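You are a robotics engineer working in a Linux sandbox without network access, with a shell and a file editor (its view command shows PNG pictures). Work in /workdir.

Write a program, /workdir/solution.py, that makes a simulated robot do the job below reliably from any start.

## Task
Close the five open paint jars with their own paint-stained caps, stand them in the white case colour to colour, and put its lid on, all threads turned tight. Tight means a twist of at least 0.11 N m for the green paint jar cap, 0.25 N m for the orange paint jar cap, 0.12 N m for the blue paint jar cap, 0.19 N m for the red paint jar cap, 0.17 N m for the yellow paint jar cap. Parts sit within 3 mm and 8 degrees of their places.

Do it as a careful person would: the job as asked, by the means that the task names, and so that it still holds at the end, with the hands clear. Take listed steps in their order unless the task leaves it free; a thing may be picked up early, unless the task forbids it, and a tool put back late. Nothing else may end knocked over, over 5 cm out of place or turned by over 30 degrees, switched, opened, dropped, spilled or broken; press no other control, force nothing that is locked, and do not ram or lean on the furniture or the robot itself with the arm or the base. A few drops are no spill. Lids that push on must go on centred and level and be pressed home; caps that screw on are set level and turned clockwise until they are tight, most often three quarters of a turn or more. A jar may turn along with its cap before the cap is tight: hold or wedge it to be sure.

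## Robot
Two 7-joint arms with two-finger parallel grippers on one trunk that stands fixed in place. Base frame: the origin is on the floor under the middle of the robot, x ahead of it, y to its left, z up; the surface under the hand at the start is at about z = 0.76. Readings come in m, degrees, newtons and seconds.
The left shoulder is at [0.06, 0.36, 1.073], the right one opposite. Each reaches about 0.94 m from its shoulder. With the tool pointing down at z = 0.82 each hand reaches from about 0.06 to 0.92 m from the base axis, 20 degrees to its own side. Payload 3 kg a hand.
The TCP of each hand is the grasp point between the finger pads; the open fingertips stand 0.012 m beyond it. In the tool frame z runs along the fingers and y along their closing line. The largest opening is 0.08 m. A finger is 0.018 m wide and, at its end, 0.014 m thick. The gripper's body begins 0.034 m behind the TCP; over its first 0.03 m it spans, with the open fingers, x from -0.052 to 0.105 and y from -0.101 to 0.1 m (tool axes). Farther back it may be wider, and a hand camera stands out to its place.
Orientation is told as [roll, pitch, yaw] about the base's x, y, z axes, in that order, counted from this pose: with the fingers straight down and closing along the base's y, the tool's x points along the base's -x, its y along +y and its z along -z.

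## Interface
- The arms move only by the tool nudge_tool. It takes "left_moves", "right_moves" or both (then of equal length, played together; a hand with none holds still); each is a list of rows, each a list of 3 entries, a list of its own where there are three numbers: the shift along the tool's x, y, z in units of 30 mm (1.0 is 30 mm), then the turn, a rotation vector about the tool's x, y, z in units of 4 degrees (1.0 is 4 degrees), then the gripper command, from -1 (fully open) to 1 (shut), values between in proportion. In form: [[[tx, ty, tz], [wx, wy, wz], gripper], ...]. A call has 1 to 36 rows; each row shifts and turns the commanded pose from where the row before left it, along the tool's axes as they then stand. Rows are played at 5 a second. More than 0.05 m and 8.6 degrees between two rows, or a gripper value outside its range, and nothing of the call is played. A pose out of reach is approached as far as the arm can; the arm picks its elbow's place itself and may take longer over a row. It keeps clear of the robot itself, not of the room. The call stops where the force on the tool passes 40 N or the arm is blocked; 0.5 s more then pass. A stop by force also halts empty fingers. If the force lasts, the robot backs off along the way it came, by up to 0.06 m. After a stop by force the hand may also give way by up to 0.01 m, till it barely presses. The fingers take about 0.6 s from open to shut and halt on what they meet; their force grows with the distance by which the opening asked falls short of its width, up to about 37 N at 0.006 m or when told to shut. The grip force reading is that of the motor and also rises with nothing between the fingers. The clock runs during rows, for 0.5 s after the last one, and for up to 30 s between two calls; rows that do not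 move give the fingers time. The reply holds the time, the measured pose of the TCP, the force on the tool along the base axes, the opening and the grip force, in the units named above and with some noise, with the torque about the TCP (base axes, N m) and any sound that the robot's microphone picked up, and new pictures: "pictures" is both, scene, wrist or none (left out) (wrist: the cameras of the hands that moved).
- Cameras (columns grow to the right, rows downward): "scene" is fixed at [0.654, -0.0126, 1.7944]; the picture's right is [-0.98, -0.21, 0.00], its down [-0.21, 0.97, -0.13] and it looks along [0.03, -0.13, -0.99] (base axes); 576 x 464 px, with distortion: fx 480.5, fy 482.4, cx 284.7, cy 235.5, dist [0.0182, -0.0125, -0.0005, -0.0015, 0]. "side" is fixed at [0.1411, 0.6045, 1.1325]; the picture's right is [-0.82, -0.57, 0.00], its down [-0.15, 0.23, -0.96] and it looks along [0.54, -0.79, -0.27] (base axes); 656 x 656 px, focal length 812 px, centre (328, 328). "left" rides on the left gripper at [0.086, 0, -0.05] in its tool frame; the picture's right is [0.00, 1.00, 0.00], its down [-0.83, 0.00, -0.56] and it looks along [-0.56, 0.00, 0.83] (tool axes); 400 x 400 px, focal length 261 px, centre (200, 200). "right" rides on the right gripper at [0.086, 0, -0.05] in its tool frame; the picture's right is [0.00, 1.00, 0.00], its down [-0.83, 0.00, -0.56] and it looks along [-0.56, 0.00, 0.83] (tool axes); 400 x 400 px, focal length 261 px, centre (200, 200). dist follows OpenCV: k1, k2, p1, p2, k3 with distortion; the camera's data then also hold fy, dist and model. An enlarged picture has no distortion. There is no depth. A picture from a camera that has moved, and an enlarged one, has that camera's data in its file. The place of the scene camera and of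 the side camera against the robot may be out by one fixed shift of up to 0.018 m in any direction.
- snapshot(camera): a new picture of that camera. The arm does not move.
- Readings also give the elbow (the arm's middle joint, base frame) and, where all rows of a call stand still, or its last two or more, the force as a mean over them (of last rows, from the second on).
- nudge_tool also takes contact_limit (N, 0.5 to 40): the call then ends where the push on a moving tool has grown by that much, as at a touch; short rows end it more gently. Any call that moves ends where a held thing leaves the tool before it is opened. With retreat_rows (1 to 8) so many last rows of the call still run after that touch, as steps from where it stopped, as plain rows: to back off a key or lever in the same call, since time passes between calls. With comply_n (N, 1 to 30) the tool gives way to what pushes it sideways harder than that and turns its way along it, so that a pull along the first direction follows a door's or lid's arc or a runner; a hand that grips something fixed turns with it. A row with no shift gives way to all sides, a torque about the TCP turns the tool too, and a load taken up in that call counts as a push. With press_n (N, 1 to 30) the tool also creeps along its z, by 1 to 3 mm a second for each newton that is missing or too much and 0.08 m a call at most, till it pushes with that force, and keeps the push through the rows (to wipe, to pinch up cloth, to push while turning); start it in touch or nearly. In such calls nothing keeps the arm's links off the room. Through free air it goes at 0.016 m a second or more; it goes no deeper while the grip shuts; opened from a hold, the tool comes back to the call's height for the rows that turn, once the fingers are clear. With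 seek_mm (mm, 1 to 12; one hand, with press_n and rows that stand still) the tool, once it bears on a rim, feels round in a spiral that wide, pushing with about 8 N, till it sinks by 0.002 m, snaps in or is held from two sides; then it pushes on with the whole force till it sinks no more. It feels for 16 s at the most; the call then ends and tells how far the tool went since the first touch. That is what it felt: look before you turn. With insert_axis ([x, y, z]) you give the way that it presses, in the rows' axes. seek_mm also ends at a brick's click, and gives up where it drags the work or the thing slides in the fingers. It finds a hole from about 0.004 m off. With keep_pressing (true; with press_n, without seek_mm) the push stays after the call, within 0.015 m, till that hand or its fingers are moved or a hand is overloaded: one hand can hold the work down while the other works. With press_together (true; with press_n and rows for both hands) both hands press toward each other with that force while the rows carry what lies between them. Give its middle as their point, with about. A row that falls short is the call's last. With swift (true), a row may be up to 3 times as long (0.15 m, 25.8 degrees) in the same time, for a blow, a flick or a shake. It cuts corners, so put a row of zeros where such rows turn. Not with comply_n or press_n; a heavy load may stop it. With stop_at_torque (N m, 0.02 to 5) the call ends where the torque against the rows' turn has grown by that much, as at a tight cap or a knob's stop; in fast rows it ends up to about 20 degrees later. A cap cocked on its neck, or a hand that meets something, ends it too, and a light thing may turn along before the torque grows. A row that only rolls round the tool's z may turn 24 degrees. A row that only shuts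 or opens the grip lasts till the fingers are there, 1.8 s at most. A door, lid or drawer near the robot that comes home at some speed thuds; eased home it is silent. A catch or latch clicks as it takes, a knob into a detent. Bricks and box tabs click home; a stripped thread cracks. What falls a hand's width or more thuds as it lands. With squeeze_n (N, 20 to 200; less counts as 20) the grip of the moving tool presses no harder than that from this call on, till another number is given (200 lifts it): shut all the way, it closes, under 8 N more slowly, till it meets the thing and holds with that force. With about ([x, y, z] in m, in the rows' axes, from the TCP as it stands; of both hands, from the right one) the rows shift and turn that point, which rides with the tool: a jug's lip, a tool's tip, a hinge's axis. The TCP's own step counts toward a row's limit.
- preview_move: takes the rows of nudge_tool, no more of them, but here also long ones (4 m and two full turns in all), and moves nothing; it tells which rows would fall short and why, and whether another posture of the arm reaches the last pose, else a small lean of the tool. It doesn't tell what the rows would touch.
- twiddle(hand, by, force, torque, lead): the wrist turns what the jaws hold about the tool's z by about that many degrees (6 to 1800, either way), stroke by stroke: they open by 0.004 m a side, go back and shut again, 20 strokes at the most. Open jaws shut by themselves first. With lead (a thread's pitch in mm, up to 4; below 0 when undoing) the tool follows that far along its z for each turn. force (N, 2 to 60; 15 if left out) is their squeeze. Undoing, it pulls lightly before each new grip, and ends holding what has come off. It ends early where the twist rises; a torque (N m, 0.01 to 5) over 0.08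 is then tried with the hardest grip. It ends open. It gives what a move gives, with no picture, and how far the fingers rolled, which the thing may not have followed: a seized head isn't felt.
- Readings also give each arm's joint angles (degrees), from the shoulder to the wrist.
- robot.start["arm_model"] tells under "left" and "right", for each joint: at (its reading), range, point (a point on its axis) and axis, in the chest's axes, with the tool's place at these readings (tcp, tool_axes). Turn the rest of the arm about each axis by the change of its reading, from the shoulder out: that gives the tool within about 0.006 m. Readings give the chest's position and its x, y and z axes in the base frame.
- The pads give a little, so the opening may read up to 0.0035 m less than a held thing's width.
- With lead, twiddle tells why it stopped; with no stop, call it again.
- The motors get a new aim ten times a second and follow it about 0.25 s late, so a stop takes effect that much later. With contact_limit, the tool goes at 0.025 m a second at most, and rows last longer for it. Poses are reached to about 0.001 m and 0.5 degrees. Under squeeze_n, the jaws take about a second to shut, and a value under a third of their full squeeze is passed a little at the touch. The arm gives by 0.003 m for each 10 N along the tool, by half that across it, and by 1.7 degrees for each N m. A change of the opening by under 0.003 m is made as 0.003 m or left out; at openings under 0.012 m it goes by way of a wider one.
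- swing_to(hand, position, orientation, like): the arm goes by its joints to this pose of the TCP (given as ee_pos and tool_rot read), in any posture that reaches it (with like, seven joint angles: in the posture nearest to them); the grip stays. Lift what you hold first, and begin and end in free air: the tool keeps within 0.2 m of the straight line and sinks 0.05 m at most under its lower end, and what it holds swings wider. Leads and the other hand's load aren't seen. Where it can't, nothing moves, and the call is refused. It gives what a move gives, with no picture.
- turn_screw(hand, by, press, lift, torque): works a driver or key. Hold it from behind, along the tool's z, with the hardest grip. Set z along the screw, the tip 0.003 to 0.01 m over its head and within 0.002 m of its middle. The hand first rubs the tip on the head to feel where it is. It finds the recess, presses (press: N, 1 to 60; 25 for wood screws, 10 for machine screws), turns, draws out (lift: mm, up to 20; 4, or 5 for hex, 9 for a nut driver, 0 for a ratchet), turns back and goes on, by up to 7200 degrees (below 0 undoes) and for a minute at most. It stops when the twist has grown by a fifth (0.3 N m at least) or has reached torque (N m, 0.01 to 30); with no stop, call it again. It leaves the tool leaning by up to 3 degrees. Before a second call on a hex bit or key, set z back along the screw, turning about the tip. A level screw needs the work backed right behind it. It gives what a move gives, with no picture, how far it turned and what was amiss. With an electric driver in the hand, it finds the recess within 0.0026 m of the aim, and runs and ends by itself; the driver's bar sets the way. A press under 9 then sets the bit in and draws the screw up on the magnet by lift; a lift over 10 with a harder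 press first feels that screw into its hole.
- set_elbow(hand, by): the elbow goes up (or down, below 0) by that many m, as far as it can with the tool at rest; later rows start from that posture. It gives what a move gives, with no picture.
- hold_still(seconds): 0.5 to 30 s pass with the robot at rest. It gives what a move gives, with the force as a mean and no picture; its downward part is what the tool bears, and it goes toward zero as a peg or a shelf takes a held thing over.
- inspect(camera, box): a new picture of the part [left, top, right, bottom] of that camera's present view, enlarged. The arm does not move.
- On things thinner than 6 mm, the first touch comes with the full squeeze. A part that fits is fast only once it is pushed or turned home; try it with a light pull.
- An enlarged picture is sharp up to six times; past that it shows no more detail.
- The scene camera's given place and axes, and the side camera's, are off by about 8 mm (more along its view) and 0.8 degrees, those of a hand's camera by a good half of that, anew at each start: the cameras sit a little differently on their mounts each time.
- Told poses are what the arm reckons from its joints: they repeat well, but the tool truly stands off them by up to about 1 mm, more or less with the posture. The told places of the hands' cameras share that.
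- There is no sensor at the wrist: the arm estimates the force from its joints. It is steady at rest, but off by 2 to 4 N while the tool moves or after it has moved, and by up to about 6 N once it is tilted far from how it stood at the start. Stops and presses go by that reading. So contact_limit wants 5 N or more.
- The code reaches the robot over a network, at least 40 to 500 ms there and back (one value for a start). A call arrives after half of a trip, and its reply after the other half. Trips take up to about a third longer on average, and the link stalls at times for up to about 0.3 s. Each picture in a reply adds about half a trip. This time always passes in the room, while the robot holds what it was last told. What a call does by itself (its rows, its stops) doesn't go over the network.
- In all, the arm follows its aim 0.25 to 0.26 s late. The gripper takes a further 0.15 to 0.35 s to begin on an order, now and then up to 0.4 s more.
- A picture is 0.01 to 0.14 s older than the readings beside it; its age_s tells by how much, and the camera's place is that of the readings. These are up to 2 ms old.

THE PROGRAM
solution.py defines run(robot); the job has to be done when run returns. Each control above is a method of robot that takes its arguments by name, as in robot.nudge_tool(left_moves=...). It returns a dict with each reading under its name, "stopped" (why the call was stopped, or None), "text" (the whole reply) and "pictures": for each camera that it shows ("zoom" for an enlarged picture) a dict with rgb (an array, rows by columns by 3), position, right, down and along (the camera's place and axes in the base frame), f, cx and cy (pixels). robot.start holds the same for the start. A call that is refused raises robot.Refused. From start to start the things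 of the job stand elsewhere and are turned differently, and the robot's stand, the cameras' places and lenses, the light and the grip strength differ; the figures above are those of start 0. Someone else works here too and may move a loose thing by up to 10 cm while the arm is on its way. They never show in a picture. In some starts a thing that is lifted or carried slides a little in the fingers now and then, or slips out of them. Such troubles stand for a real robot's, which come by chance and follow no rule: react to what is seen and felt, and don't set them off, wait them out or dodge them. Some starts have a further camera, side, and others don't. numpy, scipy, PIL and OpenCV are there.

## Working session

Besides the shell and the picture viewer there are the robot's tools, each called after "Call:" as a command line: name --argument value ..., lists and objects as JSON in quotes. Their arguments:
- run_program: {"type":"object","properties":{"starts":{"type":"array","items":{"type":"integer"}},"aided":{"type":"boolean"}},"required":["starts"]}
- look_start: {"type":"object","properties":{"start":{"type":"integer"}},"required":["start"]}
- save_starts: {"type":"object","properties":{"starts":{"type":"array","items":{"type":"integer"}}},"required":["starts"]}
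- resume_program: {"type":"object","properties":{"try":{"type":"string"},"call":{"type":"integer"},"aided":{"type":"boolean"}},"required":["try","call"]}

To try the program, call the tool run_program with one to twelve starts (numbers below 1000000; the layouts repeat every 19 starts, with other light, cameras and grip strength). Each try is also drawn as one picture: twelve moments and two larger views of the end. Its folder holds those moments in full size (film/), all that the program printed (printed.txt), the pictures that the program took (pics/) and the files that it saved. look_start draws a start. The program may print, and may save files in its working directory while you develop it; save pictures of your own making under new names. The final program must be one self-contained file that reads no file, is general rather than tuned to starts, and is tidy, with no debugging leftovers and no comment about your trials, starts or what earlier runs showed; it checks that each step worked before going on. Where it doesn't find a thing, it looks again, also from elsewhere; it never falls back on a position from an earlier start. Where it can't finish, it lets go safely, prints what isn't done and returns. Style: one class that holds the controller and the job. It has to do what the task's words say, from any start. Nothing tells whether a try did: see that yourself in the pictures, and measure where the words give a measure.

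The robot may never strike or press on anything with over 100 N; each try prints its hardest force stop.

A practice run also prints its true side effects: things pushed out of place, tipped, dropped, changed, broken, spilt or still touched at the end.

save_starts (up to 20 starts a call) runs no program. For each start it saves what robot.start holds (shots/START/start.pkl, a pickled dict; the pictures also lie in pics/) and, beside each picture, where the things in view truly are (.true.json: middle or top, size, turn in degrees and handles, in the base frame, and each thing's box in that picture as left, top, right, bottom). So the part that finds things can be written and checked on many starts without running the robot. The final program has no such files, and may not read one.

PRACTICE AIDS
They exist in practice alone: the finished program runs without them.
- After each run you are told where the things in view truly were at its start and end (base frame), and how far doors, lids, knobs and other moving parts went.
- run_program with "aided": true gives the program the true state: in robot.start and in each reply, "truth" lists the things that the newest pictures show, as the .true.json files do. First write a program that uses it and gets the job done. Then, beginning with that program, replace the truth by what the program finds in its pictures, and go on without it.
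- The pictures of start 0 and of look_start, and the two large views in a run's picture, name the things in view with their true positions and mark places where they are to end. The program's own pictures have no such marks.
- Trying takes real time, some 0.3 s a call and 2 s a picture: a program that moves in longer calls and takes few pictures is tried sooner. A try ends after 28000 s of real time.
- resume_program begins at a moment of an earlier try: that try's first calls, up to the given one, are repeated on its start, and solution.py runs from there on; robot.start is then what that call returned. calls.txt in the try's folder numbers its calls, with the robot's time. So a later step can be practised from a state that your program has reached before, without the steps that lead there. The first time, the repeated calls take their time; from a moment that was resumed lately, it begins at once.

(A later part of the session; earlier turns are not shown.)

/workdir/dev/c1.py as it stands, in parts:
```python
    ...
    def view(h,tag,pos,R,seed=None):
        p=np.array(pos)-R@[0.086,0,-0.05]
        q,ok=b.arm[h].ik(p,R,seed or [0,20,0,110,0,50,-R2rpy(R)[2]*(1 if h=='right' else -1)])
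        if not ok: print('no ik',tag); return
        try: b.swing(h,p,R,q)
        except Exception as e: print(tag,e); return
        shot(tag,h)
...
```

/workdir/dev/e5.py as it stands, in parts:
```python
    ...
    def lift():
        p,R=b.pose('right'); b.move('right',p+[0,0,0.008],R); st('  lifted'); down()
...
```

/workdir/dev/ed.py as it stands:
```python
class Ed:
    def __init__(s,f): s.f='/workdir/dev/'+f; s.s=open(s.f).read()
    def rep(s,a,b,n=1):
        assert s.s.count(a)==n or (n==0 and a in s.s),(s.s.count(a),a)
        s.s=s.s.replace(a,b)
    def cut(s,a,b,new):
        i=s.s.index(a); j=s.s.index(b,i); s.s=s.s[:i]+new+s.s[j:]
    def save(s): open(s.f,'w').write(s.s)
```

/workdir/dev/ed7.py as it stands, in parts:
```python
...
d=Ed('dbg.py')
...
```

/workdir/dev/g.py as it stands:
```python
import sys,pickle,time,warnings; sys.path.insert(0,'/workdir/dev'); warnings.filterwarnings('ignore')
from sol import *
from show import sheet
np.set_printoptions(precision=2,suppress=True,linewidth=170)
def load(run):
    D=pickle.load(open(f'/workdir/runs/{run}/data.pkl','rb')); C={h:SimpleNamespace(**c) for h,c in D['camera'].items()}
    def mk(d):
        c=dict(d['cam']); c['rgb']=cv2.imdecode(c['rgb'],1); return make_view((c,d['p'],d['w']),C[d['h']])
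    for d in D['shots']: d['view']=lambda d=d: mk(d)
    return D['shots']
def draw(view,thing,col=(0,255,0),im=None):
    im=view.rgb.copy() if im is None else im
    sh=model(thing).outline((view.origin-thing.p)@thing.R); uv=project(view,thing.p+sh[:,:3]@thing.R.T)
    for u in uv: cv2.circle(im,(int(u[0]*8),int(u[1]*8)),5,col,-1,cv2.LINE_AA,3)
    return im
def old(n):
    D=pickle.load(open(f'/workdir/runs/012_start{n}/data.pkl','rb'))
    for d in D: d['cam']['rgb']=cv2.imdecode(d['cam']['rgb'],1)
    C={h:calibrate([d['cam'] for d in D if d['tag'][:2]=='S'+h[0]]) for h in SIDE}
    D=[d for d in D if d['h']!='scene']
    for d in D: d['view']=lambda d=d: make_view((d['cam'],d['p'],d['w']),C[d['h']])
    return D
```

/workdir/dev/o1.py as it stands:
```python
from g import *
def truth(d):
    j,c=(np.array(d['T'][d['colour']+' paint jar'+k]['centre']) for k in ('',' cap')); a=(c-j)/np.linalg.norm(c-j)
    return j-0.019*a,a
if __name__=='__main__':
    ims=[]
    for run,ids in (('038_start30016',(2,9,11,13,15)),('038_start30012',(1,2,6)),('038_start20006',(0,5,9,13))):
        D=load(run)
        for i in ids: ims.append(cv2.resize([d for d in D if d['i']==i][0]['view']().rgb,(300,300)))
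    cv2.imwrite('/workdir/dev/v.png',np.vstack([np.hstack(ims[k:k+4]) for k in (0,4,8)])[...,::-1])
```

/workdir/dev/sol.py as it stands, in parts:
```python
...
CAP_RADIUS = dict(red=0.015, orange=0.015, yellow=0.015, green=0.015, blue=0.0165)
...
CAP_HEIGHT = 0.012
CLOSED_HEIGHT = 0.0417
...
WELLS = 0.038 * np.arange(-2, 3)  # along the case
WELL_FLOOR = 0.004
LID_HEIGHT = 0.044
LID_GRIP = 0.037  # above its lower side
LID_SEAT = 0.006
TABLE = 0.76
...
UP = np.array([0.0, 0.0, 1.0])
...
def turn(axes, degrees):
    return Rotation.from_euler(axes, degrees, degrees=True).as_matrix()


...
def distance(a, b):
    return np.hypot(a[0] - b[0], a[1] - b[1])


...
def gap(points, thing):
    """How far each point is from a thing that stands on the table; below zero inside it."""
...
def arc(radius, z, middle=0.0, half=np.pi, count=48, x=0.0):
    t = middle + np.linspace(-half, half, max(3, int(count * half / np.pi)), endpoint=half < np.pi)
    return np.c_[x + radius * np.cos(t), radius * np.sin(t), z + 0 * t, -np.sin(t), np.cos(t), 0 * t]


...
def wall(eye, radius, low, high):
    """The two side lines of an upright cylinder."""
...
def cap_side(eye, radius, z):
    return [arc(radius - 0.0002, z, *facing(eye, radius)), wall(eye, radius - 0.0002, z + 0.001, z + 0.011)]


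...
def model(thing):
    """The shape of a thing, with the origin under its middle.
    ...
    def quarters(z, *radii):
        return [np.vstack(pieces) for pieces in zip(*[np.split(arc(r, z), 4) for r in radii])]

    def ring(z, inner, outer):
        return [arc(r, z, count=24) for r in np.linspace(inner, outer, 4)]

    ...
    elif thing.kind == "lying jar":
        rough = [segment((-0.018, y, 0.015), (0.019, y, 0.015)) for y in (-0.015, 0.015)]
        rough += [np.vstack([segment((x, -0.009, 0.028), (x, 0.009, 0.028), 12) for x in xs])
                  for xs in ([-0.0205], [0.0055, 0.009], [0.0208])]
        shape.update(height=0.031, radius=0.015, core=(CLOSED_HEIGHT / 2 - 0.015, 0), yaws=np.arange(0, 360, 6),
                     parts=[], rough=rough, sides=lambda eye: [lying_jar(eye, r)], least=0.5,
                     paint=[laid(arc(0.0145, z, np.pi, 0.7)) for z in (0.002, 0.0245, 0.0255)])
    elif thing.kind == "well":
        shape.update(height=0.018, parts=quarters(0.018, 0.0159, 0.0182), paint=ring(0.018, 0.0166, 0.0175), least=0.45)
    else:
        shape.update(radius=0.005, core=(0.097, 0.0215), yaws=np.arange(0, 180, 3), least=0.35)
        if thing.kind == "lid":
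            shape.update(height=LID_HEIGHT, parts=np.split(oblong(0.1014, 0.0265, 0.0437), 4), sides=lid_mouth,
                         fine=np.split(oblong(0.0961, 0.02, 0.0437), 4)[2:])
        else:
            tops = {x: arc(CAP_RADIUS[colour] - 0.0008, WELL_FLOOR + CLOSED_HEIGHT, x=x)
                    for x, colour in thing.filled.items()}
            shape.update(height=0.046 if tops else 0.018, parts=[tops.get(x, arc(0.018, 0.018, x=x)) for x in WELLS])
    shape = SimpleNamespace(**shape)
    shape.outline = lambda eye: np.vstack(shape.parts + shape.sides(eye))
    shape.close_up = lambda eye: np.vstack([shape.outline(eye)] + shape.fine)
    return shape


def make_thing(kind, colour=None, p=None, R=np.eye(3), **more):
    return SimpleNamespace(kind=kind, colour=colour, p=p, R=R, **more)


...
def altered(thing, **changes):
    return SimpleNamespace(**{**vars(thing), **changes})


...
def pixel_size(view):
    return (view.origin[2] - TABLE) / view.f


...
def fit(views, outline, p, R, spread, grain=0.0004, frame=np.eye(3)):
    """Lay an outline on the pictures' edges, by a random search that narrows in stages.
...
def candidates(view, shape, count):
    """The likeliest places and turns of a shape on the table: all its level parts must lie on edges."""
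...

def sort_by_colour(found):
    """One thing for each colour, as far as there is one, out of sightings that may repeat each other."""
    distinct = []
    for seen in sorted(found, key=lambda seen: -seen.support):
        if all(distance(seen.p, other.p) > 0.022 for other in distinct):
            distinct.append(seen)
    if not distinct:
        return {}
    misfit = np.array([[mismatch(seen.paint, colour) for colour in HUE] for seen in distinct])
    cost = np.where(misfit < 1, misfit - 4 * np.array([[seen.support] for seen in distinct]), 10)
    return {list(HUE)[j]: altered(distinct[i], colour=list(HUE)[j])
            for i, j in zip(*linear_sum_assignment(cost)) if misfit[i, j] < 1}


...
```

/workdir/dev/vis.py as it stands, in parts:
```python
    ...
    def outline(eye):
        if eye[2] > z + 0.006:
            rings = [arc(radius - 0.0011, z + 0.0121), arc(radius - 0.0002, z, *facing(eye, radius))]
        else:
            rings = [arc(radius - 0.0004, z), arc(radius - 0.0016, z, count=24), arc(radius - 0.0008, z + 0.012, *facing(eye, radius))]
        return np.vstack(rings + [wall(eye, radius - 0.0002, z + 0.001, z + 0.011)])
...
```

View /workdir/dev/v.png

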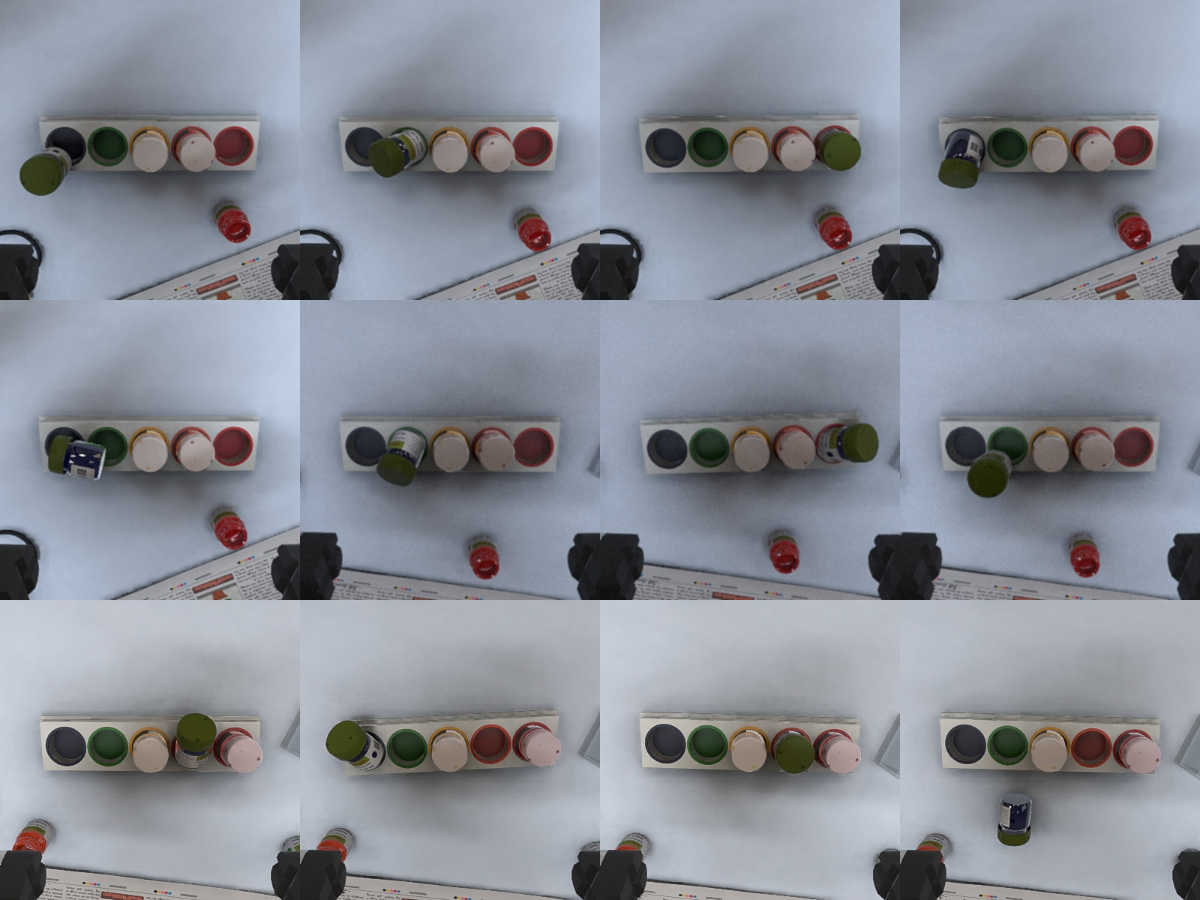

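```bash
cd /workdir/dev && cat > ed12.py <<'E'
from ed import Ed
e=Ed('top.py')
e.rep('''WELL_FLOOR = 0.004
''','''WELL_FLOOR = 0.004
CASE_HEIGHT = 0.018
''')
e.rep('''        shape.update(height=0.018, parts=quarters(0.018, 0.0159, 0.0182), paint=ring(0.018, 0.0166, 0.0175), least=0.45)
''','''        shape.update(height=CASE_HEIGHT, parts=quarters(CASE_HEIGHT, 0.0159, 0.0182), least=0.45,
                     paint=ring(CASE_HEIGHT, 0.0166, 0.0175))
''')
e.rep('''            shape.update(height=0.046 if tops else 0.018, parts=[tops.get(x, arc(0.018, 0.018, x=x)) for x in WELLS])
''','''            shape.update(height=0.046 if tops else CASE_HEIGHT,
                         parts=[tops.get(x, arc(0.018, CASE_HEIGHT, x=x)) for x in WELLS])
''')
e.rep('''def sort_by_colour(found):
''','''def perches(view, case, jar):
    """Feet and axes with which a closed jar may rest on the case: in an empty well, leaning out of one, or on top."""
    wells = [case.p + x * case.R[:, 0] for x in WELLS if x not in case.filled]
    poses = [(well + WELL_FLOOR * UP, np.eye(3)) for well in wells]
    poses += [(well + turn("z", yaw) @ [-0.007, 0, 0.014], turn("yz", [43, yaw]))
              for well in wells for yaw in range(0, 360, 30)]
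    from_top = altered(view, origin=view.origin - CASE_HEIGHT * UP)
    poses += [(p + CASE_HEIGHT * UP, R) for p, R in candidates(from_top, model(altered(jar, kind="closed jar")), 10)]
    poses += [(p + R @ [-CLOSED_HEIGHT / 2, 0, CASE_HEIGHT + 0.015], R @ turn("y", 90))
              for p, R in candidates(from_top, model(altered(jar, kind="lying jar")), 6)]
    return [(foot, R) for foot, R in poses if gap(foot + 0.02 * R[:, 2], altered(case, filled={}, p=case.p + 0.05 * UP)) < 0.002]


def sort_by_colour(found):
''')
e.save()
E
python ed12.py; cat top.py job.py > sol.py; cat > o2.py <<'E'
from o1 import *
import time
def fitj(views,jar,foot,R,variant):
    r=CAP_RADIUS[jar.colour]; sh=model(altered(jar,kind='closed jar')); lift=np.r_[0,0,0.03,0,0,0]
    if variant==0: out=lambda eye: sh.outline(eye+lift[:3])-lift
    else: out=lambda eye: np.vstack(sh.parts+cap_side(eye+lift[:3],r,CLOSED_HEIGHT-CAP_HEIGHT)+[wall(eye+lift[:3],0.015,0.012,0.024)])-lift
    t=8 if R[2,2]<0.99 else 0
    p,R,s=fit(views,out,foot+0.03*R[:,2],R,[0.003,0.003,0.001 if t else 0,t,t,0],max(0.0004,1.3*pixel_size(views[0])))
    return p,R,s
if __name__=='__main__':
  for run in sys.argv[1:]:
    D=load(run)
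    for i in sorted({d['i'] for d in D}):
        ds=[d for d in D if d['i']==i]; d=ds[0]; foot,a=truth(d); case=SimpleNamespace(**d['case']); jar=make_thing('closed jar',d['colour'])
        if len(ds)==1 and i%3: continue
        v=d['view'](); t0=time.process_time(); P=perches(v,case,jar); line=f'{run[-5:]} {i:2d} z{(foot[2]-TABLE)*1e3:3.0f} tilt{np.degrees(np.arccos(a[2])):3.0f} n{len(P)}'
        for variant in (0,1):
            res=[fitj([v],jar,*p,variant) for p in P]
            res=[x for x in res if all(distance(x[0],case.p+w*case.R[:,0])>0.02 for w in case.filled)]
            err=[np.linalg.norm(p+0.006*R[:,2]-foot-0.036*a) for p,R,s in res]
            good=max([(x[2],e) for x,e in zip(res,err) if e<0.006],default=(0,0)); bad=max([(x[2],e) for x,e in zip(res,err) if e>=0.006],default=(0,0))
            line+=' | good %.2f (%.1f) bad %.2f (%2.0f)%s'%(good[0],good[1]*1e3,bad[0],bad[1]*1e3,' !' if bad[0]>good[0] else '  ')
        print(line,'%.0fs'%(time.process_time()-t0),flush=True)
E
(python o2.py 038_start30016 > a.txt &  python o2.py 038_start20006 > b.txt; wait); cat a.txt b.txt
```

```text
30016  0 z 14 tilt 87 n52 | good 0.00 (0.0) bad 0.95 (204) ! | good 0.00 (0.0) bad 0.97 (204) ! 6s
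30016  2 z 18 tilt  0 n52 | good 0.69 (2.0) bad 0.94 (57) ! | good 0.71 (1.9) bad 0.95 (56) ! 6s
30016  3 z 14 tilt 86 n48 | good 0.00 (0.0) bad 0.94 (89) ! | good 0.00 (0.0) bad 0.95 (90) ! 6s
30016  4 z 18 tilt  0 n51 | good 0.75 (1.2) bad 0.94 (52) ! | good 0.76 (1.3) bad 0.94 (52) ! 6s
30016  8 z 18 tilt  0 n52 | good 0.70 (1.8) bad 0.87 (42) ! | good 0.71 (1.7) bad 0.88 (42) ! 6s
30016  9 z 12 tilt 38 n52 | good 0.74 (1.1) bad 0.85 (121) ! | good 0.72 (1.1) bad 0.83 (121) ! 6s
30016 10 z 18 tilt  0 n51 | good 0.73 (1.8) bad 0.86 (120) ! | good 0.75 (2.0) bad 0.85 (120) ! 6s
30016 11 z  4 tilt  0 n52 | good 0.82 (3.1) bad 0.94 (111) ! | good 0.87 (2.5) bad 0.95 (111) ! 6s
30016 12 z 14 tilt 87 n53 | good 0.00 (0.0) bad 0.94 (100) ! | good 0.00 (0.0) bad 0.95 (99) ! 7s
30016 13 z 14 tilt 44 n53 | good 0.71 (1.6) bad 0.94 (48) ! | good 0.71 (1.7) bad 0.93 (48) ! 6s
30016 14 z 15 tilt 46 n51 | good 0.77 (1.7) bad 0.90 (108) ! | good 0.76 (1.4) bad 0.89 (108) ! 10s
30016 15 z 32 tilt 90 n50 | good 0.41 (1.8) bad 0.85 (144) ! | good 0.50 (1.8) bad 0.84 (144) ! 5s
30016 18 z 14 tilt 86 n52 | good 0.00 (0.0) bad 0.97 (98) ! | good 0.00 (0.0) bad 0.93 (99) ! 6s
30016 20 z 18 tilt  0 n51 | good 0.75 (1.8) bad 0.95 (60) ! | good 0.75 (1.8) bad 0.94 (60) ! 6s
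30016 21 z 14 tilt 42 n52 | good 0.71 (2.3) bad 0.94 (128) ! | good 0.73 (2.2) bad 0.94 (128) ! 7s
20006  0 z 16 tilt 50 n53 | good 0.71 (2.8) bad 0.97 (73) ! | good 0.77 (2.7) bad 0.97 (73) ! 6s
20006  1 z 18 tilt  0 n52 | good 0.78 (0.4) bad 0.94 (93) ! | good 0.79 (0.4) bad 0.94 (92) ! 6s
20006  2 z 18 tilt  0 n52 | good 0.71 (0.3) bad 0.95 (45) ! | good 0.69 (0.4) bad 0.94 (45) ! 5s
20006  3 z 18 tilt  0 n52 | good 0.76 (1.0) bad 0.97 (58) ! | good 0.76 (1.0) bad 0.96 (58) ! 7s
20006  5 z 15 tilt 48 n52 | good 0.73 (0.6) bad 0.94 (51) ! | good 0.77 (3.9) bad 0.94 (52) ! 6s
20006  6 z 18 tilt  0 n51 | good 0.68 (0.8) bad 0.96 (61) ! | good 0.69 (0.8) bad 0.95 (61) ! 6s
20006  7 z 14 tilt 43 n51 | good 0.75 (1.0) bad 0.96 (50) ! | good 0.73 (1.1) bad 0.96 (50) ! 6s
20006  8 z 18 tilt  0 n52 | good 0.72 (0.2) bad 0.94 (91) ! | good 0.72 (0.6) bad 0.94 (91) ! 6s
20006  9 z  4 tilt  0 n53 | good 0.81 (2.0) bad 0.94 (72) ! | good 0.88 (1.8) bad 0.94 (73) ! 9s
20006 10 z 18 tilt  0 n51 | good 0.69 (0.9) bad 0.95 (123) ! | good 0.72 (0.9) bad 0.96 (57) ! 7s
20006 11 z 18 tilt  0 n51 | good 0.80 (0.8) bad 0.95 (90) ! | good 0.82 (1.3) bad 0.92 (90) ! 6s
20006 12 z 18 tilt  0 n50 | good 0.78 (0.7) bad 0.95 (83) ! | good 0.82 (0.6) bad 0.95 (83) ! 5s
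20006 14 z 11 tilt 34 n50 | good 0.84 (0.8) bad 0.95 (37) ! | good 0.84 (0.6) bad 0.94 (37) ! 6s
20006 15 z  4 tilt  0 n51 | good 0.82 (1.7) bad 0.94 (73) ! | good 0.82 (1.8) bad 0.94 (72) ! 6s
20006 17 z 18 tilt  0 n53 | good 0.69 (0.4) bad 0.94 (40) ! | good 0.70 (1.0) bad 0.94 (101) ! 8s
20006 18 z 16 tilt 52 n52 | good 0.74 (3.1) bad 0.96 (73) ! | good 0.74 (3.7) bad 0.96 (73) ! 5s
20006 19 z 14 tilt 43 n52 | good 0.72 (1.2) bad 0.95 (50) ! | good 0.74 (1.1) bad 0.94 (50) ! 5s
20006 20 z 18 tilt  0 n50 | good 0.77 (0.1) bad 0.92 (63) ! | good 0.81 (0.4) bad 0.92 (64) ! 5s
20006 21 z 14 tilt 87 n49 | good 0.00 (0.0) bad 0.96 (114) ! | good 0.00 (0.0) bad 0.96 (114) ! 5s
```

```bash
cd /workdir; ls; ls dev; wc -l dev/top.py dev/job.py; cat dev/mk.sh
```

```text
__pycache__
dev
pics
runs
shots
solution.py
start0
a.txt
a1.py
b.txt
ba.pkl
ba1.py
ba2.py
base.py
c1.py
crops.py
dbg.py
drop.py
e1.py
e2.py
e3.py
e4.py
e5.py
e6.py
e7.py
e8.py
e9.py
ed.py
ed1.py
ed10.py
ed11.py
ed12.py
ed2.py
ed3.py
ed4.py
ed5.py
ed6.py
ed7.py
ed8.py
ed9.py
f1.py
final_037.py
g.py
g1.py
h.py
h_tmp.py
job.py
job_024.bak
job_026.bak
job_034.bak
k1.py
k2.py
l1.py
l10.py
l2.py
l3.py
l4.py
l5.py
l6.py
l7.py
l8.py
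l9.py
lid.pkl
lidh.py
lidrun.py
lidstat.py
low.py
ly2.pkl
lying.pkl
m1.py
m2.py
m3.py
m4.py
m5.py
m6.py
m7.py
m8.py
m_scene_0.png
m_scene_1.png
m_scene_2.png
mk.sh
mkres.py
mont.py
mt.py
o1.py
o2.py
onc.py
ortho.py
room.py
sheet.py
show.py
sol.py
st123.py
summ.py
t1.py
t2.py
t3.py
t4.py
t5.py
t6.py
t7.py
t8.py
t9.py
tip.py
top.py
top_024.bak
top_026.bak
top_034.bak
tri.py
u1.py
u10.py
u11.py
u12.py
u13.py
u14.py
u15.py
u16.py
u17.py
u18.py
u19.py
u2.py
u20.py
u3.py
u4.py
u5.py
u6.py
u7.py
u8.py
u9.py
v.png
v1.png
vis.py
x1.py
x2.py
z1.png
  568 dev/top.py
  955 dev/job.py
 1523 total
cd /workdir; cat dev/top.py dev/job.py > dev/sol.py; if [ "$1" = final ]; then cp dev/sol.py solution.py; else cat dev/sol.py dev/dbg.py $1 > solution.py; fi; python -m py_compile solution.py && wc -l solution.py
```

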